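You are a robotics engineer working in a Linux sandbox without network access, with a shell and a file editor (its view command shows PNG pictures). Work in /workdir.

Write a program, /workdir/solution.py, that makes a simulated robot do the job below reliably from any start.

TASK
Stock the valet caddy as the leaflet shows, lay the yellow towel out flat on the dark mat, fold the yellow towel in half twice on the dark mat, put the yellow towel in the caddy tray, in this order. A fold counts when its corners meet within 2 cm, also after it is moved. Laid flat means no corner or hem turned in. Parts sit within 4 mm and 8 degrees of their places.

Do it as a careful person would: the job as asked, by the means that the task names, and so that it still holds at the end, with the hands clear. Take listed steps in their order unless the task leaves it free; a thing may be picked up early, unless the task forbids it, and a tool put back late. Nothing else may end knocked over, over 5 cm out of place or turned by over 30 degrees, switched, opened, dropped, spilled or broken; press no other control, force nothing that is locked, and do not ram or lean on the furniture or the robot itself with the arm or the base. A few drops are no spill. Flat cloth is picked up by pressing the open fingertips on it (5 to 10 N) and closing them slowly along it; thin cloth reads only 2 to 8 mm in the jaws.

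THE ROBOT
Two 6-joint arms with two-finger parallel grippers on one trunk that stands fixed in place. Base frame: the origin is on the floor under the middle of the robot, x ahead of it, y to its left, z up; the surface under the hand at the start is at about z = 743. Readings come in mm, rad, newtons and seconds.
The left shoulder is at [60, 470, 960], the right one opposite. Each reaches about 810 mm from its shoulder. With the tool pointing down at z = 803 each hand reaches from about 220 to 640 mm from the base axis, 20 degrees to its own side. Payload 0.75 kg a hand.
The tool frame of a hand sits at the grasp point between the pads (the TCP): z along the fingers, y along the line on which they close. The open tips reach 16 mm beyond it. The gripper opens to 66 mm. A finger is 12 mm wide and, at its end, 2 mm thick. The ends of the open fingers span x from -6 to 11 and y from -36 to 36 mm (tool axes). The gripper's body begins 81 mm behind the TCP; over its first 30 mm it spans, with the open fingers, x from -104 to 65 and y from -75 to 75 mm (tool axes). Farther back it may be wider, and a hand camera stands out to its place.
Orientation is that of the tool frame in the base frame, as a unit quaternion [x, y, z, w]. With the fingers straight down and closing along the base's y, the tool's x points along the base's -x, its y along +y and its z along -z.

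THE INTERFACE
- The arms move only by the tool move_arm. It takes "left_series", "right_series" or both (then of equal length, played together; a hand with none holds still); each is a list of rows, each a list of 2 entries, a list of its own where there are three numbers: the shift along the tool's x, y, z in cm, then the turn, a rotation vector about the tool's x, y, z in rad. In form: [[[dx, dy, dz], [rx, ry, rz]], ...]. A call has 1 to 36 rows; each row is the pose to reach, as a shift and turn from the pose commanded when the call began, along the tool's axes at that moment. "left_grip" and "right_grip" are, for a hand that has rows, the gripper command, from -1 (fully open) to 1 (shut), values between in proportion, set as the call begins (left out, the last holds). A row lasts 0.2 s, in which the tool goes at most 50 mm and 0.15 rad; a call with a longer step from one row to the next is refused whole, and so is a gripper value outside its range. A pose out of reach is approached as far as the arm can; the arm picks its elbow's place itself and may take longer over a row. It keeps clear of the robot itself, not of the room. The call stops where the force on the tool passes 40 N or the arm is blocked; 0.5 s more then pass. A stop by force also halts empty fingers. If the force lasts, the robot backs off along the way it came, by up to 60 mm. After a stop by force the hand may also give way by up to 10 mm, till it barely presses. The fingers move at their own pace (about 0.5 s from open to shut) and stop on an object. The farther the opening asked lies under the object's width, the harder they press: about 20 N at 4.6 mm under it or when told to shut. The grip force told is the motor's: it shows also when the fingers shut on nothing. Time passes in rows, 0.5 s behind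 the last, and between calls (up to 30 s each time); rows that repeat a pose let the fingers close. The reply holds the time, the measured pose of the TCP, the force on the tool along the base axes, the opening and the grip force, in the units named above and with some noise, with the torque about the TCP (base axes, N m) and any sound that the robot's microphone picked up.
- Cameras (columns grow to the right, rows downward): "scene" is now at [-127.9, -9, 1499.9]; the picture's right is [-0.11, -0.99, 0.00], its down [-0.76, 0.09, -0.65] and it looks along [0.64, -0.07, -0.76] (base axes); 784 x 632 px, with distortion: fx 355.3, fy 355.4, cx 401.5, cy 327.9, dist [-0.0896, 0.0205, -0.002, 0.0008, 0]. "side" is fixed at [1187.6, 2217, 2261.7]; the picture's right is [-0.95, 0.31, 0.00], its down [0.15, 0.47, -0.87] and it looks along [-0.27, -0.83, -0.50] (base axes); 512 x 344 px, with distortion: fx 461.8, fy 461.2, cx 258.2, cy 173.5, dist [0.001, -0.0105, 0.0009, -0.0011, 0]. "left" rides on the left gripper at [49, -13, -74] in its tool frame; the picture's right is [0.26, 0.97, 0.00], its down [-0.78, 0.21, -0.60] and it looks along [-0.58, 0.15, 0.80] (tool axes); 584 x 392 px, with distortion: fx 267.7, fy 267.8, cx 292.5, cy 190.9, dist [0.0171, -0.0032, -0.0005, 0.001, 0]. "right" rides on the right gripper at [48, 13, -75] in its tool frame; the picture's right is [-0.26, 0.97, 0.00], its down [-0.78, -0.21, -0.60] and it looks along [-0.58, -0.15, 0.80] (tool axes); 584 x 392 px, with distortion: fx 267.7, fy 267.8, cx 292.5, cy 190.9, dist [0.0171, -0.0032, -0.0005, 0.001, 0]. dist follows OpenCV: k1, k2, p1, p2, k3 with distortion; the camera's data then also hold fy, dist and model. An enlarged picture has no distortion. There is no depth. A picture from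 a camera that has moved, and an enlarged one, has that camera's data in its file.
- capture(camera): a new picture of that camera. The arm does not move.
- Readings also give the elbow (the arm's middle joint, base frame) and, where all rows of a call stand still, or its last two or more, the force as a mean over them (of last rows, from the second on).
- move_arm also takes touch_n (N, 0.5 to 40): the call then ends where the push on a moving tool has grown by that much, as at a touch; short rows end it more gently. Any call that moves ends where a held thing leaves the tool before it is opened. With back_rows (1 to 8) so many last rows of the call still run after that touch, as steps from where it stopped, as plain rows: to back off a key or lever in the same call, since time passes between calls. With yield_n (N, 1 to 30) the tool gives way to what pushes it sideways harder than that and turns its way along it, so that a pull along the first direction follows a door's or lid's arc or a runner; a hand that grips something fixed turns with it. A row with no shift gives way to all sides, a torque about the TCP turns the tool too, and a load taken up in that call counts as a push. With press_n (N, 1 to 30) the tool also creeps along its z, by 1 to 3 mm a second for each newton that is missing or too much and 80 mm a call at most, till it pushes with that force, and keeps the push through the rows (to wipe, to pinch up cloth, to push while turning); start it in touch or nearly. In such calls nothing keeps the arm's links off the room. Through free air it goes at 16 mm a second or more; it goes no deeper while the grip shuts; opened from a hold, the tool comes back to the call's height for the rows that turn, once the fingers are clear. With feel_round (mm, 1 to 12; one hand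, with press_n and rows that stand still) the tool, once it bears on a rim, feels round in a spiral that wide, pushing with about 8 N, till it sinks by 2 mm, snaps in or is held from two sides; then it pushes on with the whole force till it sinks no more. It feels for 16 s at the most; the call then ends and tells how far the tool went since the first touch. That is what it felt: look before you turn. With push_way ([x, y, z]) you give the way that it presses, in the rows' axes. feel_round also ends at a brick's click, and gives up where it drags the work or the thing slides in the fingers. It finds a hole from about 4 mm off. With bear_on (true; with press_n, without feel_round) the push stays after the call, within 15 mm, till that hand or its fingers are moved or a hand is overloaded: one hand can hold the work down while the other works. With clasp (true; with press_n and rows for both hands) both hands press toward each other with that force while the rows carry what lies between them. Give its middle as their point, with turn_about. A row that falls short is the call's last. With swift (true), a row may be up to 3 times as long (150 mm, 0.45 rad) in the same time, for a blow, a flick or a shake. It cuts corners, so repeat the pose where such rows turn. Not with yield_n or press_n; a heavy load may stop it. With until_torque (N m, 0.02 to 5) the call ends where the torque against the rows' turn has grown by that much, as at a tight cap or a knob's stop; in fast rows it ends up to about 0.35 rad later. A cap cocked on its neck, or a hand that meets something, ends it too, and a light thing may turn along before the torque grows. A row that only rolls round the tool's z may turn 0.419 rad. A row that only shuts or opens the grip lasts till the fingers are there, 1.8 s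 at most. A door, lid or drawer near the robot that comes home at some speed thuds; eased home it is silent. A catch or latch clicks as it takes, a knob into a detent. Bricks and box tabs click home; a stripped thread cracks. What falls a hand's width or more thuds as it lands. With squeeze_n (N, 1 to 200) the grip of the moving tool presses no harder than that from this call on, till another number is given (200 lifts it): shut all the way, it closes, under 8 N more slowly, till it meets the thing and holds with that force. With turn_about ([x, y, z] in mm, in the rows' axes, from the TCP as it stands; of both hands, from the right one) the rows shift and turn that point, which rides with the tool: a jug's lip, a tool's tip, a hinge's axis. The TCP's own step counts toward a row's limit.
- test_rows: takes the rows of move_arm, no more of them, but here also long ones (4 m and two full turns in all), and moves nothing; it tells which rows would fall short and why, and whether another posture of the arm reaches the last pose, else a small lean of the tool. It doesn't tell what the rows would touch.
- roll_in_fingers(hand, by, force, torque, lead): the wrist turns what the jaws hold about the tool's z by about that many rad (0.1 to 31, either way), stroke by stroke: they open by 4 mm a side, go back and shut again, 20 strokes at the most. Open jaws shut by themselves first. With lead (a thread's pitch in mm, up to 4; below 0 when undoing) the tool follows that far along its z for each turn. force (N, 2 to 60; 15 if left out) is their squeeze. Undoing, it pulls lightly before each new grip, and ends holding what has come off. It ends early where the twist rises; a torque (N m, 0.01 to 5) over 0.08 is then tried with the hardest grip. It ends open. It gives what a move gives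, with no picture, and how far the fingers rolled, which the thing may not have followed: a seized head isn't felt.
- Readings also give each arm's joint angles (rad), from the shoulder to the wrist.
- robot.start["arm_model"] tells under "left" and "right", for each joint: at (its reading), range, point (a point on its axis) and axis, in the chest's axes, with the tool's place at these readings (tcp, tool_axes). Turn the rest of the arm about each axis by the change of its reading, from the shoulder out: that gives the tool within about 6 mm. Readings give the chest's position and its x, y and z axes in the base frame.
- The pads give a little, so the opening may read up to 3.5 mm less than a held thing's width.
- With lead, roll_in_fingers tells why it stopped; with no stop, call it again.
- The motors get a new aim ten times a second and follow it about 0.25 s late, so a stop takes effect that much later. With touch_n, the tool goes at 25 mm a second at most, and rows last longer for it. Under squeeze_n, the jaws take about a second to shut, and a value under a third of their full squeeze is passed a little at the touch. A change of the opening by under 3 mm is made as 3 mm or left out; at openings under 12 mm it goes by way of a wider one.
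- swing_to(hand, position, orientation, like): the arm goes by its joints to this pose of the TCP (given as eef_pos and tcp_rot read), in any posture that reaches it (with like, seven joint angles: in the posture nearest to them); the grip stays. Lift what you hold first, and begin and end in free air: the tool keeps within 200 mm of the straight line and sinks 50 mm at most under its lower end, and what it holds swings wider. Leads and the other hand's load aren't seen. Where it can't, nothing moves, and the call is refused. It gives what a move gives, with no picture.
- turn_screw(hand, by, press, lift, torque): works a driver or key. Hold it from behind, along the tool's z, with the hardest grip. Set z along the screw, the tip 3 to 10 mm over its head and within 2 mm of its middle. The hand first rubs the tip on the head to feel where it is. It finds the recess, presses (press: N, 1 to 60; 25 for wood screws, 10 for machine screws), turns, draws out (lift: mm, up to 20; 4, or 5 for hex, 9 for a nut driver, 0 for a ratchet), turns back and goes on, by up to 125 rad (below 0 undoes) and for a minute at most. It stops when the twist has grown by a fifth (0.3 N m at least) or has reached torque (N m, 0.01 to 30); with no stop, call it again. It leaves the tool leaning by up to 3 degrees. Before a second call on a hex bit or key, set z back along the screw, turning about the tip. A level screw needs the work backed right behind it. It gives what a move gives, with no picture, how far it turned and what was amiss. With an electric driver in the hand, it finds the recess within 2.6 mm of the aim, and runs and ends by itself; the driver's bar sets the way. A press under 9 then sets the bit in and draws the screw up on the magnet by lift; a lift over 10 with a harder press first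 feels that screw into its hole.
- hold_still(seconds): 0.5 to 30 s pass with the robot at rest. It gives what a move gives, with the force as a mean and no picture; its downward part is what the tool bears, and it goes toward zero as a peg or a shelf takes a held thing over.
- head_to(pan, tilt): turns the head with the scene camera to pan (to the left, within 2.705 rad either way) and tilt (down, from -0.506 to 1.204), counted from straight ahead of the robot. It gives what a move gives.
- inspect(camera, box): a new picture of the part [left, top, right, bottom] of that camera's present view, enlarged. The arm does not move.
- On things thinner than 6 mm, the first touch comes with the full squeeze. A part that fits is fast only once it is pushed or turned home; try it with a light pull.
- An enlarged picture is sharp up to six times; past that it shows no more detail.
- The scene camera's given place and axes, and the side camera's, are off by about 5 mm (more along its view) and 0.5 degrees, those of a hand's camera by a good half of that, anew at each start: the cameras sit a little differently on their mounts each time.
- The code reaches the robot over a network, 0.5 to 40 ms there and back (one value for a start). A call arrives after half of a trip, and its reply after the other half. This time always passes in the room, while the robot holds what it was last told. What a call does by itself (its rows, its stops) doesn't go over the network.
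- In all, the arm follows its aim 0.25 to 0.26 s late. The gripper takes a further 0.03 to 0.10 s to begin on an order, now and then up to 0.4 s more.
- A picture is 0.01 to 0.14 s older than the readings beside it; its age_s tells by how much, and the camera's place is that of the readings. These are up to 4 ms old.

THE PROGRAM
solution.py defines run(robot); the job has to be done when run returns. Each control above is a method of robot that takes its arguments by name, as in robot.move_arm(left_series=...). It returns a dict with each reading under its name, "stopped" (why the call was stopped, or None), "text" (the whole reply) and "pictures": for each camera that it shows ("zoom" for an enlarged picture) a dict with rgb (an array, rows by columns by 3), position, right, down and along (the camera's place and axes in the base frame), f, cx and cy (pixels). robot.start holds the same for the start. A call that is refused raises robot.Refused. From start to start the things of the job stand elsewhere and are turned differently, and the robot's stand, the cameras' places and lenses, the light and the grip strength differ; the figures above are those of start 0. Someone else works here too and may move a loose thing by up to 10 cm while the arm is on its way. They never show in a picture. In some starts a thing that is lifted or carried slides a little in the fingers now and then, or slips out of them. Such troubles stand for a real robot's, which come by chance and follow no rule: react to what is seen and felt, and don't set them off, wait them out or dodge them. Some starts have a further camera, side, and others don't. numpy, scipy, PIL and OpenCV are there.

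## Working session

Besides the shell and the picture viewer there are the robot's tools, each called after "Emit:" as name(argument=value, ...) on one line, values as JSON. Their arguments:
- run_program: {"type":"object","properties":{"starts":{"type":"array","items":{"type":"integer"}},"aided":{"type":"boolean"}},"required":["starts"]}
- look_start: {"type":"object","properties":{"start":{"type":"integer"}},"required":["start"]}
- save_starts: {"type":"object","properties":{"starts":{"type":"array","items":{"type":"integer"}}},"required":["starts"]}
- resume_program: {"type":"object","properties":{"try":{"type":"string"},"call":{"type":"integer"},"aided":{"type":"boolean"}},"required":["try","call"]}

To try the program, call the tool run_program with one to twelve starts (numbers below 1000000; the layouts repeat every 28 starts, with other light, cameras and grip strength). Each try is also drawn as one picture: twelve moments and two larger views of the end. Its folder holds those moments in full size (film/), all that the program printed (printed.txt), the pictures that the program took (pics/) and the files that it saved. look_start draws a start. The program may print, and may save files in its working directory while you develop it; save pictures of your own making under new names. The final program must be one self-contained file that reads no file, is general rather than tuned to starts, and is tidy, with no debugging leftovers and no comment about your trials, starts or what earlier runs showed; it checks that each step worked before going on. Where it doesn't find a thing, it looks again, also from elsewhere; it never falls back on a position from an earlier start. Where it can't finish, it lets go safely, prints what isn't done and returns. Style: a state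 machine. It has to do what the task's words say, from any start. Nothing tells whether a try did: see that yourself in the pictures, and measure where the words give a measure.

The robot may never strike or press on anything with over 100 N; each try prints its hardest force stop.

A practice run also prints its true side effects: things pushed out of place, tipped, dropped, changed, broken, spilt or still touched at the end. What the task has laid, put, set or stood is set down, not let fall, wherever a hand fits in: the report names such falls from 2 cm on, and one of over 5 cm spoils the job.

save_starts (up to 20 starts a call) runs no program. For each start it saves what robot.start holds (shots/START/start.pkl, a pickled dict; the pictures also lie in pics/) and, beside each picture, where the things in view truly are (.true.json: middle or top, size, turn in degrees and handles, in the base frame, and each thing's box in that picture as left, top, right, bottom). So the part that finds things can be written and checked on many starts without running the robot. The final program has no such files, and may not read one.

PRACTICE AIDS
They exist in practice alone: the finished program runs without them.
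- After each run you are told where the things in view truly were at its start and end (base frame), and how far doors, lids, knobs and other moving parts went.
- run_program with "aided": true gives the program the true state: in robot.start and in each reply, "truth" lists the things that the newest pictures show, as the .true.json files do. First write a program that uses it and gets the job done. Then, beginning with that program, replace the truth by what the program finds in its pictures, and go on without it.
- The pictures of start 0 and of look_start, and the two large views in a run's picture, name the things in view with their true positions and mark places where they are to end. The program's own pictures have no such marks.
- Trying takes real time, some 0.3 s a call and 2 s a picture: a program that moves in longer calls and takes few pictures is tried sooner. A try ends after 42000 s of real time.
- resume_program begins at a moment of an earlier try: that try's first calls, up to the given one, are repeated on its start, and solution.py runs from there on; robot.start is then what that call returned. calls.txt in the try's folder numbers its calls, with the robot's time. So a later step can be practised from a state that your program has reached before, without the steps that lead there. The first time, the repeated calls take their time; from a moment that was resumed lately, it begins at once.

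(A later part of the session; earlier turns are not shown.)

```bash
cd /workdir; cat src/00_head.py src/10_geometry.py src/20_arm.py
```

```text
"""Stocks the valet caddy, then spreads, folds and stows the yellow towel."""
import copy
import itertools
import math
import re
from collections import Counter
from contextlib import suppress
from dataclasses import dataclass, field, replace
from enum import Enum, auto

import cv2
import numpy as np
from scipy import ndimage
from scipy.optimize import least_squares, linear_sum_assignment
from scipy.spatial.transform import Rotation

# Lengths are in mm and angles in rad, in the robot's base frame unless noted.
UP = np.array([0.0, 0.0, 1.0])
MAT_Z = 743.0
BENCH_Z = 740.0
MAT_HALF = np.array([200.0, 210.0])
WORK_AREA = np.array([[-235.0, -480.0], [200.0, 548.0]])    # the bench, from the mat's middle
DECK_X, DECK_Z = 170.0, 835.0       # front edge and top of the robot's own deck
TIP = 16.0                          # the fingertips reach this far beyond the TCP
FULL_OPENING = 66.0
TRAVEL_Z = 1010.0                   # a held bottle clears the standing ones


class Trouble(Exception):
    """A step did not work out; the state machine decides what to do about it."""


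# ---------------------------------------------------------------- geometry

def turned(vector):
    """The rotation matrix of a rotation vector."""
    return cv2.Rodrigues(np.asarray(vector, float))[0]


def turn_of(matrix):
    """The rotation vector of a rotation matrix."""
    return Rotation.from_matrix(matrix).as_rotvec()


def length(vector):
    return np.linalg.norm(vector, axis=-1)


def unit(vector):
    vector = np.asarray(vector, float)
    return vector / (length(vector)[..., None] + 1e-9)


def wrap(angle):
    return (angle + math.pi) % (2 * math.pi) - math.pi


def bearing(vector):
    return math.atan2(vector[1], vector[0])


def heading(angle):
    return np.stack([np.cos(angle), np.sin(angle)], -1)


def across(vector):
    """A plane vector turned a quarter turn to the left."""
    vector = np.asarray(vector, float)
    return np.stack([-vector[..., 1], vector[..., 0]], -1)


def at(xy, z):
    """Plane points raised to the height z."""
    xy = np.asarray(xy, float)[..., :2]
    return np.concatenate([xy, np.broadcast_to(z, xy.shape[:-1])[..., None]], -1)


@dataclass
class Frame:
    """A position and heading on the bench."""
    origin: np.ndarray
    yaw: float

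    def world(self, local):
        local = np.asarray(local, float)
        x = heading(self.yaw)
        return self.origin + local[..., :1] * x + local[..., 1:2] * across(x)

    def local(self, world):
        x = heading(self.yaw)
        offset = np.asarray(world, float)[..., :2] - self.origin
        return np.stack([offset @ x, offset @ across(x)], -1)


@dataclass
class Place:
    """A tool pose: the TCP, the heading the hand camera looks in when the fingers point
    down, and the lean of the fingers from the vertical (direction times angle)."""
    point: np.ndarray
    yaw: float
    lean: np.ndarray = field(default_factory=lambda: np.zeros(2))

    @property
    def axes(self):
        tilt = turned([self.lean[1], -self.lean[0], 0.0])
        return tilt @ turned(self.yaw * UP) @ np.diag([-1.0, 1.0, -1.0])

    @property
    def tip(self):
        return self.point + TIP * self.axes[:, 2]

    def world(self, local):
        return self.point + np.asarray(local, float) @ self.axes.T

    def local(self, world):
        return (np.asarray(world, float) - self.point) @ self.axes

    def shifted(self, shift):
        return replace(self, point=self.point + shift)

    def at_height(self, z):
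        return replace(self, point=at(self.point, z))

    def with_tip(self, tip):
        return self.shifted(tip - self.tip)

    def toward(self, other, share):
        return Place(self.point + share * (other.point - self.point),
                     self.yaw + share * (other.yaw - self.yaw),
                     self.lean + share * (other.lean - self.lean))


class View:
    """A picture with the place and lens of the camera that took it."""

    def __init__(self, picture):
        self.rgb = np.ascontiguousarray(picture["rgb"])
        self.origin = np.array(picture["position"], float)
        u, _, v = np.linalg.svd(np.array([picture["right"], picture["down"], picture["along"]]))
        self.axes = (u @ v).T
        self.lens = np.array([[picture["f"], 0, picture["cx"]],
                              [0, picture.get("fy", picture["f"]), picture["cy"]], [0, 0, 1.0]])
        self.distortion = np.array(picture.get("dist", np.zeros(5)), float)
        self.size = np.array(self.rgb.shape[1::-1])
        self.free = np.ones(self.rgb.shape[:2], bool)       # not hidden by the fingers

    def project(self, points):
        local = (np.asarray(points, float) - self.origin) @ self.axes
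        depth = np.maximum(local[..., 2], 1e-3)
        x, y = local[..., 0] / depth, local[..., 1] / depth
        square = np.minimum(x * x + y * y, 4.0)
        k1, k2, p1, p2, k3 = self.distortion
        gain = 1 + square * (k1 + square * (k2 + square * k3))
        x, y = np.clip(x, -9, 9), np.clip(y, -9, 9)
        u = x * gain + 2 * p1 * x * y + p2 * (square + 2 * x * x)
        v = y * gain + 2 * p2 * x * y + p1 * (square + 2 * y * y)
        return np.stack([u, v], -1) * self.lens.diagonal()[:2] + self.lens[:2, 2]

    def sight(self, pixels):
        """The directions of pixels in the camera's own axes."""
        pixels = np.asarray(pixels, float)
        flat = cv2.undistortPoints(pixels.reshape(-1, 1, 2), self.lens, self.distortion)
        return at(flat.reshape(pixels.shape), 1.0)

    def on_level(self, pixels, z):
        rays = self.sight(pixels) @ self.axes.T
        return self.origin + rays * ((z - self.origin[2]) / np.minimum(rays[..., 2:], -1e-3))

    def sample(self, image, points, outside=0.0):
        return pick(image, self.project(points), outside)

    def behind(self, bodies):
        """A copy in which convex bodies, each given by points, hide a part of the picture."""
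        hidden = np.zeros(self.free.shape, np.uint8)
        for points in bodies:
            pixels = self.project(points).clip(-5000, 5000).round().astype(np.int32)
            cv2.fillConvexPoly(hidden, cv2.convexHull(pixels), 1)
        view = copy.copy(self)
        view.free = self.free & ~grown(hidden, 0.02 * self.lens[0, 0])
        return view

    def sees(self, points):
        return self.sample(self.free.astype(np.float32), points) > 0.99


def pick(image, pixels, outside=0.0):
    """The values of an image at fractional pixels."""
    image = np.asarray(image, np.float32)
    flat = np.asarray(pixels, np.float32).reshape(-1, 2)
    count = len(flat)
    grid = np.resize(flat, (count // 1024 + 1, 1024, 2)) if count else np.zeros((1, 1, 2), np.float32)
    values = cv2.remap(image, grid, None, cv2.INTER_LINEAR, borderValue=(outside,) * 4)
    return values.reshape(-1, *image.shape[2:])[:count].reshape(pixels.shape[:-1] + image.shape[2:])


def blurred(image, sigma):
    return cv2.GaussianBlur(np.asarray(image, np.float32), (0, 0), sigma)


def disc(radius):
    return cv2.getStructuringElement(cv2.MORPH_ELLIPSE, (2 * int(radius) + 1,) * 2)


def grown(mask, radius):
    return cv2.dilate(mask.astype(np.uint8), disc(radius)) > 0


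def shrunk(mask, radius):
    return cv2.erode(mask.astype(np.uint8), disc(radius)) > 0


# ---------------------------------------------------------------- the arms

class Arm:
    """One arm's kinematics, with its calibrated joint offsets and its joints' friction."""

    JOINTS = [0, 1, 3, 4, 5, 6]
    LAG_RISING = np.array([3.0, 10.0, 8.0, 3.0, 2.0, 4.0]) / 1000
    LAG_FALLING = np.array([-3.0, -25.0, -6.0, -3.0, -9.0, -4.0]) / 1000
    LOWEST = np.array([-2.0, -1.2, 0.55, -1.5, 0.2, -2.9])
    HIGHEST = np.array([2.0, 1.05, 2.7, 1.5, 2.1, 2.9])

    def __init__(self, name, start):
        model, chest = start["arm_model"][name], np.array(start["chest position"])
        self.name = name
        self.side = 1.0 if name == "left" else -1.0
        self.home = np.array(model["at"])[self.JOINTS]
        self.home_axes = unit(np.array(model["axis"])[self.JOINTS])
        self.home_points = np.array(model["point"])[self.JOINTS] + chest
        self.home_tcp = np.array(model["tcp"]) + chest
        self.home_tool = Rotation.from_matrix(np.array(model["tool_axes"]).T).as_matrix()
        self.shoulder = self.home_points[1]
        self.offsets = np.zeros(6)      # true joint angles less the readings
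        self.mount = np.zeros(6)        # the camera's shift and turn on its mount
        self.lag = np.zeros(6)          # commanded joint angles less the readings
        self.gains = np.ones(3)         # the camera's white balance
        self.load = None                # the part that the fingers hold
        self.obstacles = []             # the parts that stand by while it handles the towel
        self.read(start)
        self.eye_point = self.eye(View(start["pictures"][name]))[0]

    def read(self, reply):
        rough = np.array(reply[self.name + "_joint angles"])[self.JOINTS]
        self.told_point = np.array(reply[self.name + "_eef_pos"])
        self.told_axes = Rotation.from_quat(reply[self.name + "_tcp_rot"]).as_matrix()
        self.joints = self.refine(self.told_point, self.told_axes, rough)[0]
        self.width = reply[self.name + "_width"]
        self.force = np.array(reply[self.name + "_contact_force"])

    def forward(self, joints):
        """The TCP, the tool's axes and the Jacobian at these joint angles."""
        turn, shift = np.eye(3), np.zeros(3)
        axes, points = [], []
        for axis, point, angle in zip(self.home_axes, self.home_points, joints - self.home):
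            axes.append(turn @ axis)
            points.append(turn @ point + shift)
            turn = turn @ turned(axis * angle)
            shift = points[-1] - turn @ point
        tcp = turn @ self.home_tcp + shift
        jacobian = np.hstack([np.cross(axes, tcp - np.array(points)), axes]).T
        return tcp, turn @ self.home_tool, jacobian

    def refine(self, point, axes, joints):
        for _ in range(20):
            tcp, tool, jacobian = self.forward(joints)
            error = np.r_[point - tcp, turn_of(axes @ tool.T)]
            if length(error[:3]) < 0.05 and length(error[3:]) < 2e-4:
                return joints, True
            step = np.linalg.lstsq(jacobian, error, rcond=None)[0]
            joints = joints + step * min(1.0, 0.5 / np.abs(step).max())
        return joints, False

    def azimuth(self, point):
        return bearing(point[:2] - self.shoulder[:2])

    def solve(self, place, slack=0.0):
        """The joint readings that truly put the tool at a place; None if it is out of reach."""
        axes = place.axes
        wrist = place.point - length(self.home_tcp - self.home_points[4]) * axes[:, 2]
        if length(wrist - self.shoulder) > length(np.diff(self.home_points[[1, 2, 4]], axis=0)).sum():
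            return None
        azimuth = self.azimuth(wrist)
        seed = np.array([-self.side * azimuth, 0.3, 1.3, 0.0, 1.2, self.side * (place.yaw - azimuth)])
        joints, found = self.refine(place.point, axes, seed)
        joints = joints - self.offsets
        within = np.all(joints > self.LOWEST - slack) and np.all(joints < self.HIGHEST + slack)
        return joints if found and within else None

    def reaches(self, *places):
        return all(self.solve(place) is not None for place in places)

    @property
    def place(self):
        """Where the tool truly is."""
        tcp, axes, _ = self.forward(self.joints + self.offsets)
        lean = unit(axes[:2, 2]) * math.acos(np.clip(-axes[2, 2], -1, 1))
        upright = turned([-lean[1], lean[0], 0.0]) @ axes
        near = self.side * (self.joints[5] + self.joints[3] - self.joints[0])
        return Place(tcp, near + wrap(bearing(-upright[:, 0]) - near), lean)

    def lag_after(self, lag, step):
        """The friction's lag once the joints have been asked to turn by a step."""
        share = np.clip(np.abs(step) / 0.003, 0, 1)
        falling = self.LAG_FALLING.copy()
        falling[1] *= length(self.told_point[:2] - self.shoulder[:2]) / 330
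        return lag + share * (np.where(step > 0, self.LAG_RISING, falling) - lag)

    def camera(self, joints, eye, offsets, mount):
        """The true origin and axes of the hand camera; eye is its told place on the tool."""
        tcp, axes, _ = self.forward(joints + offsets)
        return tcp + axes @ (eye[0] + mount[:3]), axes @ turned(mount[3:]) @ eye[1]

    def eye(self, view):
        return self.told_axes.T @ (view.origin - self.told_point), self.told_axes.T @ view.axes

    def finger_outlines(self):
        """For each finger, points in the tool's axes whose hull encloses it."""
        half = self.width / 2
        shape = np.array([[x, y, z] for z, xs, ys in FINGER_SECTIONS for x in xs for y in ys])
        return [(shape + [0, half, 0]) * [1, side, 1] for side in (1, -1)]

    def leaning(self, point, yaw=None, most=0.7, spare=12.0):
        """The most upright place, leaning away from the shoulder, that reaches a point."""
        way = unit(point[:2] - self.shoulder[:2])
        for angle in np.arange(0.0, most + 0.01, 0.05):
            place = Place(np.array(point, float), bearing(way) if yaw is None else yaw, way * angle)
            if self.reaches(place.shifted(at(way * spare, spare))):
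                return place
        raise Trouble(f"the {self.name} hand does not reach {np.round(point)}")

    def aimed(self, target, distance, yaw, lean):
        """The place from which the camera sees a target just beyond the open fingertips."""
        axes = Place(target, yaw, lean).axes
        return Place(target - axes @ (self.eye_point + distance * SIGHT_LINE), yaw, lean)

    def viewpoints(self, target, distance, lowest):
        """Places from which to look down on a target, the best first and each from another side."""
        azimuth, found = self.azimuth(target), []
        for roll in (0.0, 0.8, -0.8, 1.6, -1.6, 2.4, -2.4):
            for outward in np.arange(0.0, 0.9, 0.1):
                lean = outward * heading(azimuth) - 0.3 * heading(azimuth + roll)
                place = self.aimed(target, distance, azimuth + roll, lean)
                if place.point[2] > lowest and self.reaches(place, self.aimed(target, distance, azimuth + roll, 0.9 * lean)):
                    found.append((outward + 0.05 * abs(place.yaw - self.place.yaw), place))
                    break
        return [place for _, place in sorted(found, key=lambda pair: pair[0])]

    def within_reach(self, place):
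        """A place in free air, leaning further out or in if that is needed to reach it."""
        way = unit(place.point[:2] - self.shoulder[:2])
        for angle in sorted(0.05 * np.arange(-10, 29), key=lambda angle: abs(angle - 0.01)):
            leant = replace(place, lean=place.lean + way * angle)
            if self.reaches(leant, leant.shifted(at(way * 8, 0.0))):
                return leant
        raise Trouble(f"the {self.name} hand does not reach {np.round(place.point)}")


SIGHT_LINE = np.array([-0.32, 0.0, 0.947])      # in the tool's axes
# A finger's cross sections in the tool's axes: z, its extent in x, and in y beyond the pad.
FINGER_SECTIONS = [(17.0, (-5.0, 7.0), (0.0, 3.0)),
                   (-14.0, (-8.0, 15.0), (0.0, 14.0)),
                   (-36.0, (-11.0, 17.0), (0.0, 38.0)),
                   (-70.0, (-16.0, 15.0), (0.0, 36.0))]
# The gripper's body as boxes in the tool's axes: its rail, its motor, its stalk and the camera.
BODY = np.array([[[-25.0, -75.0, -111.0], [42.0, 75.0, -81.0]],
                 [[-28.0, -40.0, -170.0], [28.0, 40.0, -111.0]],
                 [[-104.0, -25.0, -150.0], [-28.0, 25.0, -95.0]],
                 [[35.0, -25.0, -90.0], [65.0, 25.0, -62.0]]])
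BODY_POINTS = np.array([point for box in BODY for point in itertools.product(*np.linspace(*box, 6).T)])


def hands_apart(first, second):
    """The gap between the bodies of two hands at their places."""
    points = np.vstack([a.local(b.world(BODY_POINTS)) for a, b in ((first, second), (second, first))])[:, None]
    return float(length(np.maximum(BODY[:, 0] - points, points - BODY[:, 1]).clip(0)).min())


class Rig:
    """The robot's controls in terms of true places."""

    def __init__(self, robot):
        self.robot = robot
        self.left, self.right = self.arms = [Arm(name, robot.start) for name in ("left", "right")]

    def other(self, arm):
        return self.right if arm is self.left else self.left

    def _read(self, reply):
        for arm in self.arms:
            arm.read(reply)
        return reply

    def wait(self, seconds):
        self._read(self.robot.hold_still(seconds=seconds))

    @staticmethod
    def _steps(paths, speed):
        """The paths cut into rows, with the same number of rows for each arm."""
        steps = {arm: [] for arm in paths}
        starts = {arm: arm.place for arm in paths}
        for goals in zip(*paths.values()):
            goals = dict(zip(paths, goals))
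            count = max(max(length(goal.point - starts[arm].point),
                            330 * length(turn_of(goal.axes @ starts[arm].axes.T)),
                            330 * abs(goal.yaw - starts[arm].yaw))
                        for arm, goal in goals.items()) / (0.2 * speed)
            count = max(1, math.ceil(count))
            for arm, goal in goals.items():
                steps[arm] += [starts[arm].toward(goal, (i + 1) / count) for i in range(count)]
            starts = goals
        return steps

    def _keep_apart(self, ways):
        now = {arm: arm.place for arm in self.arms}
        least = min(5.0, hands_apart(*now.values()) - 2)
        for places in zip(*ways.values()):
            if hands_apart(*{**now, **dict(zip(ways, places))}.values()) < least:
                raise Trouble("the hands would meet")

    def move(self, paths, speed=200.0, opening=None, pause=0, **options):
        """Takes each arm through its places (mm a second); returns why it stopped, or None."""
        paths = {arm: path if isinstance(path, list) else [path] for arm, path in paths.items()}
        plans, ways = {}, self._steps(paths, speed)
        self._keep_apart(ways)
        for arm, steps in ways.items():
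            plans[arm] = [arm.solve(step, slack=0.1) for step in steps + steps[-1:] * pause]
            if any(joints is None for joints in plans[arm]):
                raise Trouble(f"a way is out of the {arm.name} hand's reach")
        first, count = 0, len(next(iter(plans.values())))
        while first < count:
            call = dict(options)
            lags = {}
            for arm, plan in plans.items():
                call[arm.name + "_series"], lags[arm] = self._rows(arm, plan[first:first + 36])
            stopped = self._call(call, plans, opening)
            for arm, lag in lags.items():
                arm.lag = lag * (0.0 if stopped else 1.0)
            brushed = re.search(r"row (\d+).*left the tool", stopped or "")
            if stopped and (not brushed or any(arm.load for arm in plans)):
                return stopped
            first += max(1, int(brushed[1]) - 1) if brushed else 36     # cloth that slides off is no hindrance
        short = any(length(arm.place.point - path[-1].point) > 25 for arm, path in paths.items())
        return "a hand fell short" if short else None

    @staticmethod
    def _rows(arm, plan):
        """Rows that lead the joints by their friction's lag, and the lag at their end."""
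        origin, axes, _ = arm.forward(arm.joints + arm.lag)
        rows, lag, last = [], arm.lag, arm.joints
        shift, turn = np.zeros(3), np.eye(3)
        for joints in plan:
            lag, last = arm.lag_after(lag, joints - last), joints
            tcp, tool, _ = arm.forward(joints + lag)
            step, swing = axes.T @ (tcp - origin) - shift, turn_of(turn.T @ axes.T @ tool)
            share = 1 / max(1.0, length(step) / 49, length(swing) / 0.147)
            shift, turn = shift + share * step, turn @ turned(share * swing)
            rows.append([(shift / 10).tolist(), turn_of(turn).tolist()])
        return rows, lag

    def _call(self, call, arms, opening):
        if opening is not None:
            for arm in arms:
                call[arm.name + "_grip"] = float(np.clip(1 - 2 * opening / FULL_OPENING, -1, 1))
        try:
            return self._read(self.robot.move_arm(**call))["stopped"]
        except self.robot.Refused as refusal:
            raise Trouble(f"a move was refused: {refusal}") from None

    def allows(self, arm, place):
        """Whether the robot lets a hand go straight to a place, which may be near its own deck."""
        origin, axes, _ = arm.forward(arm.joints + arm.lag)
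        joints = arm.solve(place, slack=0.1)
        if joints is None:
            return False
        tcp, tool, _ = arm.forward(joints)
        row = [(axes.T @ (tcp - origin) / 10).tolist(), turn_of(axes.T @ tool).tolist()]
        return "fall short" not in self.robot.test_rows(**{arm.name + "_series": [row]})["text"]

    def stay(self, arms, rows=1, opening=None, **options):
        """Rows that stand still, to work the fingers or to press."""
        call = {arm.name + "_series": [[[0, 0, 0], [0, 0, 0]]] * rows for arm in arms}
        return self._call({**call, **options}, arms, opening)

    def press(self, shifts, force, rows, opening=None, lean=(0.0, 0.0), **options):
        """Presses hands down while each slides by its shift, and leans further about its
        fingertips, in all but the last two rows."""
        call, shares = {"press_n": force}, np.minimum(np.arange(1, rows + 1) / (rows - 2), 1.0)
        for arm, shift in shifts.items():
            turn = np.array([lean[1], -lean[0], 0.0]) @ arm.told_axes
            step = at(shift, 0.0) @ arm.told_axes + TIP * (UP - turned(turn) @ UP)
            call[arm.name + "_series"] = [[(share * step / 10).tolist(), (share * turn).tolist()] for share in shares]
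        call["push_way"] = unit(sum(-UP @ arm.told_axes for arm in shifts)).tolist()
        return self._call({**call, **options}, list(shifts), opening)

    def go(self, paths, **options):
        """A move that has to reach its end."""
        stopped = self.move(paths, **options)
        if stopped:
            raise Trouble(f"a move ended early: {stopped}")

    def settle(self, arm, goal, spot=np.zeros(3), within=1.0, tries=3):
        """Corrects sideways until a spot that rides with the tool stands where the goal has it."""
        for _ in range(tries):
            here = arm.place
            miss = (goal.world(spot) - here.world(spot))[:2]
            trace('  settle', miss, here.point[2] - goal.point[2], length(here.lean - goal.lean) * 1000)  # dev
            if length(miss) < within:
                return
            self.go({arm: here.shifted(at(0.8 * miss, -0.7))}, pause=3)

    def travel(self, arm, goal, height=TRAVEL_Z, **options):
        """Goes up, over and down to a place."""
        here = arm.place
        path = [goal]
        if goal.point[2] < height - 5:
            path.insert(0, arm.within_reach(goal.at_height(height)))
        if here.point[2] < height - 15:
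            path.insert(0, arm.within_reach(here.at_height(height)))
        self.go({arm: path}, **options)

    def rest(self, arm):
        """Draws a hand back to its own side, out of the other's way."""
        goal = Place(at(arm.shoulder[:2] + [270.0, 0.0], TRAVEL_Z + 40), 0.0)
        if length(arm.place.point - goal.point) > 60:
            self.travel(arm, goal)

    def _true_view(self, arm, picture):
        view = View(picture)
        view.rgb = cv2.transform(view.rgb, np.diag(arm.gains))
        view.joints, view.eye = arm.joints, arm.eye(view)
        view.origin, view.axes = arm.camera(arm.joints, view.eye, arm.offsets, arm.mount)
        return view.behind([arm.place.world(outline) for outline in arm.finger_outlines()])

    def look(self, arm):
        return self._true_view(arm, self.robot.capture(camera=arm.name)["pictures"][arm.name])

    def enlarge(self, arm, view, points, margin=0.0):
        """An enlarged picture of the part of a present view that holds the points."""
        pixels = view.project(points).reshape(-1, 2)
        low = np.clip(pixels.min(0) - margin, 0, view.size - 12)
        high = np.clip(pixels.max(0) + margin, low + 10, view.size - 1)
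        reply = self.robot.inspect(camera=arm.name, box=[int(v) for v in (*low, *high)])
        return self._true_view(arm, reply["pictures"]["zoom"])
```

```bash
cd /workdir; cat src/60_towel.py src/80_stock.py
```

```text
# ---------------------------------------------------------------- seeing the towel

SIDE = 314.0
FRINGE = 3.0        # the towel's outline shows this far beyond its hems
WHOLE, HALF = SIDE + 2 * FRINGE, SIDE / 2 + 2 * FRINGE
CLOTH_Z = MAT_Z + 1.5
FAR_LEFT, NEAR_LEFT, NEAR_RIGHT, FAR_RIGHT = range(4)
SQUARE = np.array([[1, 1], [-1, 1], [-1, -1], [1, -1]])


@dataclass
class Corner:
    """A point of the towel's outline, the ways of its two edges, how far these run straight,
    and how little it looks like a single square corner lying flat."""
    point: np.ndarray
    ways: np.ndarray
    runs: np.ndarray
    flaw: float

    @property
    def inward(self):
        return unit(self.ways.sum(0))


def fit_line(points):
    """A point on the line through some points, and its way from the first to the last."""
    middle = points.mean(0)
    way = np.linalg.svd(points - middle, full_matrices=False)[2][0]
    return middle, way * np.sign(way @ (points[-1] - points[0]))


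def crossing(first, second):
    (a, u), (b, v) = first, second
    return a + u * ((b - a) @ across(v)) / (u @ across(v) + 1e-9)


class Outline:
    """The towel from above, pieced together from views, on a grid of 1 mm around a point."""

    def __init__(self, views, around, reach=420):
        self.views = views
        self.low = np.round(around[:2]) - reach
        grid = at(plan_grid(self.low, self.low + 2 * reach, 1.0), CLOTH_Z)
        total, weights = np.zeros(grid.shape[:2] + (2,)), np.zeros(grid.shape[:2])
        for view in views:
            rays = grid - view.origin
            steep = -unit(rays)[..., 2]
            weight = view.sees(grid) * (steep > 0.6) * (400 * steep / length(rays)) ** 6
            layers = np.dstack([likeness(view.rgb, "yellow"), view.rgb[..., 0] / towel_red(view)])
            total += weight[..., None] * view.sample(layers, grid)
            weights += weight
        yellow, self.shade = np.moveaxis(total / (weights[..., None] + 1e-9), -1, 0)
        self.seen = weights > 0
        labels, count = ndimage.label(grown(shrunk(blurred(yellow, 1.0) > 0.5, 2), 4))
        sizes = np.bincount(labels.ravel(), minlength=2)[1:]
        self.mask = ndimage.binary_fill_holes((labels == sizes.argmax() + 1) & (blurred(yellow, 1.0) > 0.5))
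        self.area = float(self.mask.sum())
        self.border = np.zeros((0, 2))
        if self.area > 4000:
            contours = cv2.findContours(self.mask.astype(np.uint8), cv2.RETR_EXTERNAL, cv2.CHAIN_APPROX_NONE)[0]
            points = ndimage.gaussian_filter1d(max(contours, key=len)[:, 0, ::-1].astype(float), 1.5, axis=0, mode="wrap")
            run = np.r_[0, np.cumsum(length(np.diff(points, axis=0)))]
            self.border = self.low + np.stack([np.interp(np.arange(run[-1]), run, c) for c in points.T], -1)

    def value(self, image, points):
        return pick(image, (np.asarray(points)[..., :2] - self.low)[..., ::-1])

    @property
    def middle(self):
        return self.low + np.argwhere(self.mask).mean(0)

    def box(self):
        """The least rectangle around the outline: its frame, turned least, and its size."""
        middle, size, degrees = cv2.minAreaRect(self.border.astype(np.float32))
        quarters = round(degrees / 90)
        return Frame(np.array(middle), math.radians(degrees - 90 * quarters)), np.roll(size, quarters)

    def quad(self):
        """Where the lines of its four edges meet: far left, near left, near right, far right."""
        frame, size = self.box()
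        local, lines = frame.local(self.border) / (size / 2), []
        for axis, sign in ((0, 1), (1, 1), (0, -1), (1, -1)):
            edge = (sign * local[:, axis] > 0.6) & (np.abs(local[:, 1 - axis]) < 0.6)
            if edge.sum() < 20:
                raise Trouble("the towel has no four edges")
            lines.append(fit_line(self.border[edge][np.argsort(local[edge, 1 - axis])]))
        return np.array([crossing(lines[i], lines[(i + 1) % 4]) for i in range(4)])

    def sides(self):
        """The lengths of its left, near, right and far edge."""
        corners = self.quad()
        return length(np.roll(corners, -1, 0) - corners)

    def raggedness(self, numbers=(0, 1, 2, 3), within=math.inf):
        """How far the outline and the lines of its four edges part at the most, within some
        distance of some of its corners."""
        corners = self.quad()
        ideal = np.linspace(corners, np.roll(corners, 1, 0), 160).reshape(-1, 2)
        gaps = length(ideal[:, None] - self.border)
        near = length(np.vstack([ideal, self.border])[:, None] - corners[list(numbers)]).min(1) < within
        return float(np.r_[gaps.min(1), gaps.min(0)][near].max())

    def hem(self, first, second):
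        """Two of its corners, measured each by itself, and the way from the edge between them inward."""
        quad = self.quad()
        along = unit(quad[second] - quad[first])
        inward = across(along) * np.sign((quad.mean(0) - quad[first]) @ across(along))
        corners = [self.corner_near(quad[first], [inward, along]), self.corner_near(quad[second], [inward, -along])]
        if any(corner is None for corner in corners):
            raise Trouble("a corner of the towel is not to be seen")
        return corners, inward

    def measures(self, sides, under, over, ragged):
        """Whether it is four-sided, with its sides so little under and over some lengths."""
        try:
            excess = self.sides() - sides
        except Trouble:
            return False
        trace('measures', self.quad().mean(0), self.box()[0].yaw, excess, 'rag', self.raggedness(), 'area', self.area / SIDE ** 2)  # dev
        return excess.min() > -under and excess.max() < over and self.raggedness() < ragged

    def cut_off(self):
        """The points of the border beyond which nothing was seen."""
        return self.border[self.value(grown(~self.seen, 6), self.border) > 0.5]

    def edge_points(self):
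        """The points of the border at which the towel was seen to end."""
        return self.border[self.value(grown(~self.seen, 4), self.border) < 0.5]

    def corner_near(self, guess, ways):
        """The corner near a guess from which two edges run along these ways; None if it is not seen."""
        ways = np.array(ways)
        local = (self.edge_points() - guess) @ ways.T
        local = local[length(local) < 100]
        if len(local) < 30:
            return None
        offsets = local - local[local.sum(1).argmin()]
        edges = [(along > 8) & (along < 45) & (out < along) for out, along in (offsets.T, offsets.T[::-1])]
        if min(edge.sum() for edge in edges) < 6:
            return None
        return guess + [np.median(local[edge, axis]) for axis, edge in enumerate(edges)] @ ways

    def corners(self):
        """The outline's points, the most like a flat corner first."""
        border = self.border
        before, after = (unit(np.roll(border, k, 0) - border) for k in (22, -22))
        sharp = (before * after).sum(1) - 2 * (self.value(self.mask, border + 8 * unit(before + after)) < 0.5)
        peaks = np.nonzero((sharp == ndimage.maximum_filter1d(sharp, 41, mode="wrap")) & (sharp > -0.7))[0]
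        creases = length(np.dstack(np.gradient(blurred(self.shade, 1.5)))) * shrunk(self.mask, 6)
        found = []
        for peak in peaks:
            arms = [border[(peak + sign * np.arange(5, int(SIDE) + 20)) % len(border)] for sign in (1, -1)]
            lines = [fit_line(arm[:35]) for arm in arms]
            ways = np.array([way for _, way in lines])
            point = crossing(*lines)
            blunt = length(point - border[peak])
            if blunt > 25:
                point = border[peak]
            sector = point + np.linspace(0, 45, 23)[:, None, None] * unit(np.linspace(*ways, 15))
            crease = np.percentile(self.value(creases, sector), 95)
            unseen = self.value(grown(~self.seen, 6), sector).max()
            parts = [abs(ways[0] @ ways[1]) / 0.25, max(blunt - 2.5, 0) / 3, crease / 0.012, 9 * unseen]
            found.append(Corner(point, ways, np.array([straight_run(point, arm) for arm in arms]), float(length(parts))))
            found[-1].parts = parts  # dev
        return sorted(found, key=lambda corner: corner.flaw)

    def hems(self):
        """Each edge that runs a whole side's length from corner to corner: its flaw, its corners
        from left to right as seen from outside, and the way from it inward."""
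        for first, second in itertools.permutations(self.corners(), 2):
            along = unit(second.point - first.point)
            inward, short = across(along), abs(length(second.point - first.point) - WHOLE)
            if short < 50 and min(first.inward @ unit(inward + along), second.inward @ unit(inward - along)) > 0.85:
                bulge = length(np.linspace(first.point, second.point, 60)[:, None] - self.border).min(1).max()
                yield first.flaw + second.flaw + (short + bulge) / 8, (first.point, second.point), inward

    def lacks(self, spots, ways):
        """For spots on the rim of the whole square, whose far edge is the outline's, and ways outward,
        both in its own axes: the spot, the way, and how far along it the towel ends short of the spot."""
        frame, size = self.box()
        square, steps = Frame(frame.world([(size[0] - WHOLE) / 2, 0]), frame.yaw), np.arange(-10.0, 150.0)
        for spot, way in zip(square.world(np.array(spots) * WHOLE / 2), unit(square.world(ways) - square.origin)):
            yield spot, way, steps[(self.value(self.mask, spot - steps[:, None] * way) > 0.5).argmax()]

    def hem_lacks(self):
        return list(self.lacks([[-1, 0.82], [-1, -0.82], [-1, 0]], [[-1, 0]] * 3))

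    def corner_lacks(self):
        return list(self.lacks(SQUARE, SQUARE))

    def is_flat(self):
        """Whether the whole towel shows, with no corner or hem turned in."""
        return (self.measures(WHOLE, 20, 10, 12.5) and self.area > 0.995 * SIDE ** 2
                and sum(flaw < 6 for flaw, _, _ in self.hems()) == 4)


def straight_run(start, points):
    """How far a row of points keeps to a straight line from its start."""
    for count in range(len(points), 10, -5):
        offsets = points[:count] - start
        if np.abs(offsets @ across(unit(offsets[-1]))).max() < 2 + 0.03 * count:
            return float(length(offsets[-1]))
    return 0.0


def towel_red(view):
    """The red of the towel where it is well lit."""
    reds = view.rgb[..., 0][likeness(view.rgb, "yellow") > 0.5]
    return float(np.percentile(reds, 70)) if len(reds) > 50 else 200.0


def glance(rig, arm, target):
    """The towel's outline near a point, as one hand sees it from two sides."""
    views = []
    places = arm.viewpoints(at(target, CLOTH_Z), 330, HOVER_Z + 20)
    for place in [place for place in places if hands_apart(place, rig.other(arm).place) > 40][:2]:
        rig.travel(arm, place, height=HOVER_Z + 40, opening=FULL_OPENING, pause=2)
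        views.append(rig.look(arm))
    keep('scan', views, around=target)  # dev
    outline = Outline(views, target)
    if len(outline.border) == 0:
        raise Trouble("the towel is not where it was laid")
    return outline


def peer(rig, arm, corner, outward, slant):
    """An enlarged view of a corner from outside, in which the edges of its layers show."""
    target, azimuth = at(corner - 20 * outward, CLOTH_Z), arm.azimuth(corner)
    for roll, lean in itertools.product((0.0, 0.6, -0.6, 1.2, -1.2), slant - np.array([0.0, 0.15, 0.3, 0.45])):
        yaw = azimuth + wrap(bearing(-outward) + roll - azimuth)
        place = arm.aimed(target, 240, yaw, -lean * outward - 0.33 * heading(yaw))
        if arm.reaches(place) and clearance(place, FULL_OPENING, arm.obstacles) > 15:
            rig.travel(arm, place, height=HOVER_Z, opening=FULL_OPENING, pause=2)
            return rig.enlarge(arm, rig.look(arm), at(target[:2] + 60 * heading(np.arange(6)), CLOTH_Z))
    raise Trouble("a corner of the towel is not to be seen")


def scan(rig, arms, around, distance=430.0):
    """Looks down on the towel near a point till its whole outline has been seen."""
    views, target, used = [], np.array(around[:2], float), Counter()
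    for _ in range(6):
        arm = min(arms, key=lambda arm: length(target - arm.shoulder[:2]))
        places = arm.viewpoints(at(target, CLOTH_Z), distance, HOVER_Z + 40)
        if not places:
            break
        if rig.other(arm) in arms:
            rig.rest(rig.other(arm))
        key = tuple(np.round(target / 80))
        rig.travel(arm, places[used[key] % len(places)], height=HOVER_Z + 40, opening=FULL_OPENING, pause=2)
        used[key] += 1
        views.append(rig.look(arm))
        outline = Outline(views, around)
        gaps = outline.cut_off()
        if len(gaps) == 0:
            keep('scan', views, around=around)  # dev
            return outline
        farthest = gaps[length(gaps - outline.middle).argmax()]
        target = gaps[length(gaps - farthest) < 120].mean(0)
    keep('scan', views, around=around)  # dev
    raise Trouble("the towel is not to be seen whole")


# ---------------------------------------------------------------- the job

class State(Enum):
    CALIBRATE = auto()
    READ_LEAFLET = auto()
    FIND_CADDY = auto()
    FIND_PARTS = auto()
    NEXT_PART = auto()
    HAND_OVER = auto()
    SEAT_PART = auto()
    CHECK_STOCK = auto()
    FIND_TOWEL = auto()
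    DRAW_OUT = auto()
    DOUBLE = auto()
    TAKE_SECOND = auto()
    OPEN_OUT = auto()
    SPREAD = auto()
    SMOOTH_OUT = auto()
    FOLD_ONCE = auto()
    TURN_TOWEL = auto()
    FOLD_AGAIN = auto()
    STOW = auto()
    CHECK_TRAY = auto()
    DONE = auto()


class Stocking:
    """The states that find the bench's things and stock the caddy."""

    def __init__(self, robot):
        self.rig = Rig(robot)
        self.first_views = [View(picture) for name, picture in robot.start["pictures"].items() if name != "side"]
        self.failures = Counter()
        self.mat = self.caddy = self.layout = self.part = None
        self.feet = {}          # where the parts stand that are not yet in the caddy
        self.seated = []

    def standing(self, but=None):
        loose = [(part.shape, foot) for part, foot in self.feet.items() if part is not but]
        return loose + [(part.shape, self.seat_of(part)) for part in self.seated]

    def seat_of(self, part):
        return at(self.caddy.world(self.layout[part]), HOLE_Z)

    def level_at(self, xy):
        return MAT_Z if np.all(np.abs(self.mat.local(xy)) < MAT_HALF) else BENCH_Z

    def looks(self, arm, targets, distance, turn=0):
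        """Views down on some points; each further turn takes them from another side."""
        views = []
        for target in targets:
            places = arm.viewpoints(target, distance, HOVER_Z + 40)
            if places:
                self.rig.travel(arm, places[turn % len(places)], height=HOVER_Z + 40,
                                opening=FULL_OPENING, pause=2)
                views.append(self.rig.look(arm))
        return views

    def calibrate(self):
        rig, turn = self.rig, self.failures[State.CALIBRATE]
        mat = self.mat or rough_mat(self.first_views)
        middle = mat.origin if mat else rig.left.shoulder[:2] * [1, 0] + [400.0, 0.0]
        for arm in rig.arms:
            rig.rest(arm)
        shots = [shot for arm in rig.arms for shot in survey(rig, arm, middle, 1 - 0.06 * turn)]
        self.mat = rough_mat([view for _, view in shots])
        if self.mat is None:
            raise Trouble("the mat is not to be seen")
        self.mat, misfit = calibrate(rig, self.mat, shots)
        trace('cal', self.mat.origin, self.mat.yaw * 1000, misfit)  # dev
        keep('cal', dict(mat=self.mat, L=(rig.left.offsets, rig.left.mount), R=(rig.right.offsets, rig.right.mount)))  # dev
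        if misfit > 0.6:
            raise Trouble("the pictures of the mat do not agree")
        for arm in rig.arms:
            balance_white(arm, self.mat, [view for own, view in shots if own is arm])
        return State.READ_LEAFLET

    def read_leaflet(self):
        rig, arm, turn = self.rig, self.rig.right, self.failures[State.READ_LEAFLET]
        for sideways in (-200, -80, -320, 40, 160):
            target = at(self.mat.world([MAT_HALF[0] + 90, sideways - 30 * turn]), 850.0 - 20 * turn)
            place = arm.aimed(target, 400, 0.0, np.array([0.7 - 0.1 * turn, 0.0]))
            if not arm.reaches(place):
                continue
            rig.go({arm: place}, opening=FULL_OPENING, pause=2)
            view = rig.look(arm)
            keep('leaf', view)  # dev
            for corners in caddy_drawings(view)[:3]:
                close = rig.enlarge(arm, view, view.origin + 400 * view.sight(corners) @ view.axes.T, 8)
                keep('leafz', close)  # dev
                for outline in caddy_drawings(close)[:2]:
                    self.layout = read_drawing(close, outline)
                    if self.layout:
                        trace('leaflet', sideways, [self.layout[part][0] for part in PARTS])  # dev
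                        return State.FIND_CADDY
        raise Trouble("the leaflet could not be read")

    def refined_caddy(self, view, caddy):
        for part in self.seated:
            view = without(view, part.shape, at(caddy.world(self.layout[part]), HOLE_Z))
        return measure_caddy(view, caddy, [self.layout[part] for part in self.seated])

    def locate_caddy(self, turn=0):
        arm, views = self.rig.right, []
        around = self.caddy.origin if self.caddy else self.mat.world([0.0, -2 * MAT_HALF[1]])
        for shift in ([0, 0], [0, -150], [120, 0], [-100, 0], [0, 150]):
            views += self.looks(arm, [at(around + shift, BLOCK_Z)], 420, turn)
            caddy, sure = find_caddy(views, around - 250, around + 250)
            trace('caddy', sure, caddy and caddy.origin)  # dev
            if sure > 0.45:
                for view in self.looks(arm, [at(caddy.world(BLOCK.mean(0)), BLOCK_Z)], 330, turn):
                    views.append(view)
                    caddy = find_caddy([view], caddy.origin - 30, caddy.origin + 30)[0] or caddy
                    caddy = self.refined_caddy(view, caddy)
                    if caddy:
                        self.caddy = caddy
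                        return view
        raise Trouble("the caddy is not to be seen")

    def find_caddy(self):
        self.locate_caddy(self.failures[State.FIND_CADDY])
        self.rig.rest(self.rig.right)
        return State.FIND_PARTS

    def find_parts(self):
        rig, turn = self.rig, sum(self.failures.values())
        wanted = [part for part in PARTS if part not in self.seated]
        low, high = self.mat.origin + WORK_AREA
        views = []
        for arm, rows, least in ((rig.left, (480, 330), 0.45), (rig.left, (180, 40), 0.4),
                                 (rig.right, (-100, -350), 0.3)):
            rig.rest(rig.other(arm))
            spots = [[-130, rows[1]], [-130, rows[0]], [20, rows[0]], [20, rows[1]]]
            views += self.looks(arm, at(self.mat.world(spots), 800.0), 360, turn)
            found = find_parts(views, wanted, low, high)
            keep('items', views)  # dev
            trace('parts', *[(part.colour, xy, sure) for part, (xy, sure) in found.items()])  # dev
            self.feet = {part: at(xy, self.level_at(xy)) for part, (xy, sure) in found.items() if sure > least}
            if len(self.feet) == len(wanted) and (turn == 0 or arm is rig.right):
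                return State.NEXT_PART
        raise Trouble("not all parts are to be seen")

    def next_part(self):
        if not self.feet:
            return State.CHECK_STOCK
        middle = self.handover_spot()
        self.part = min(self.feet, key=lambda part: (part.shape is STICK, self.layout[part][0] != 0,
                                                     length(self.feet[part] - middle)))
        near = length(self.feet[self.part][:2] - self.rig.right.shoulder[:2]) < 570
        return State.SEAT_PART if near else State.HAND_OVER

    def handover_spot(self, part=None):
        """A free spot on the mat, as near to both shoulders as may be."""
        spots = self.mat.world(plan_grid(30 - MAT_HALF, MAT_HALF - 29, 10.0).reshape(-1, 2))
        cost = np.max([length(spots - arm.shoulder[:2]) for arm in self.rig.arms], 0)
        cost += 2 * np.maximum(DECK_X + 125 - spots[:, 0], 0)
        for _, foot in self.standing(but=part) if part else []:
            cost += 3 * np.maximum(90 - length(spots - foot[:2]), 0)
        return at(spots[cost.argmin()], MAT_Z)

    def hand_over(self):
        rig, part = self.rig, self.part
        standing = self.standing(but=part)
        rig.rest(rig.right)
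        pick_up(rig, rig.left, part, self.feet[part], grips(part), standing)
        self.feet[part] = set_down(rig, rig.left, self.handover_spot(part), standing)
        return State.SEAT_PART

    def seat_part(self):
        rig, arm, part = self.rig, self.rig.right, self.part
        rig.rest(rig.left)
        standing = self.standing(but=part)
        load = best_grip(rig, arm, grips(part), self.seat_of(part), standing)[0]
        pick_up(rig, arm, part, self.feet[part], [load], standing)
        yaw = best_grip(rig, arm, [arm.load], self.seat_of(part), standing)[1].yaw
        peek = 7 * heading(yaw)     # so that the hole shows beside the held part
        carry(rig, arm, at(self.seat_of(part)[:2] + peek, BLOCK_Z + 30), yaw, standing)
        for attempt in range(3):
            view = check_load(rig, arm, play=3.0 if attempt else 1.2)
            view = without(view, part.shape, arm.place.world(arm.load.foot))
            caddy = self.refined_caddy(view, self.caddy)
            if caddy is None:
                raise Trouble("the caddy is not where it was")
            trace('  caddy moved', caddy.origin - self.caddy.origin, (caddy.yaw - self.caddy.yaw) * 1000)  # dev
            self.caddy = caddy
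            nudge = 1.5 * (attempt > 0) * heading(2.4 * (attempt + 2 * self.failures[State.SEAT_PART]))
            if sink_into(rig, arm, self.seat_of(part)[:2] + nudge, yaw):
                release(rig, arm)
                report(part)  # dev
                del self.feet[part]
                self.seated.append(part)
                return State.NEXT_PART if self.in_its_hole(rig.look(arm), part) else State.CHECK_STOCK
            rig.go({arm: [arm.load.place(at(self.seat_of(part)[:2] + shift, BLOCK_Z + 25), yaw)
                          for shift in (0.0, peek)]}, speed=50, pause=2)
        raise Trouble(f"the {part.name} does not go into its hole")

    def in_its_hole(self, view, part):
        seat = self.seat_of(part)
        sure = find_parts([view], [part], seat[:2] - 6, seat[:2] + 6, HOLE_Z)[part][1]
        trace('  seated', part.colour, sure)  # dev
        return sure > 0.35

    def check_stock(self):
        """Looks at the caddy, and again from other sides at each part that does not show in its hole."""
        arm = self.rig.right
        view = self.locate_caddy(self.failures[State.CHECK_STOCK])
        keep('stock', view, caddy=self.caddy)  # dev
        missing = []
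        for part in self.seated:
            top = self.seat_of(part) + part.shape.height * UP
            closer = (other for turn in range(4) for other in self.looks(arm, [top], 240, turn))
            if not any(self.in_its_hole(seen, part) for seen in itertools.chain([view], closer)):
                missing.append(part)
        self.rig.rest(arm)
        self.seated = [part for part in self.seated if part not in missing]
        if missing:
            raise Trouble(f"the {missing[0].name} does not stand in its hole")
        return State.FIND_TOWEL if len(self.seated) == len(PARTS) else State.FIND_PARTS

    def let_go(self):
        """Stands a held part on the mat and raises both hands."""
        for arm in self.rig.arms:
            arm.load = arm.load and felt_load(arm)
            if arm.load:
                self.feet[self.part] = set_down(self.rig, arm, self.handover_spot(self.part),
                                                self.standing(but=self.part))
```

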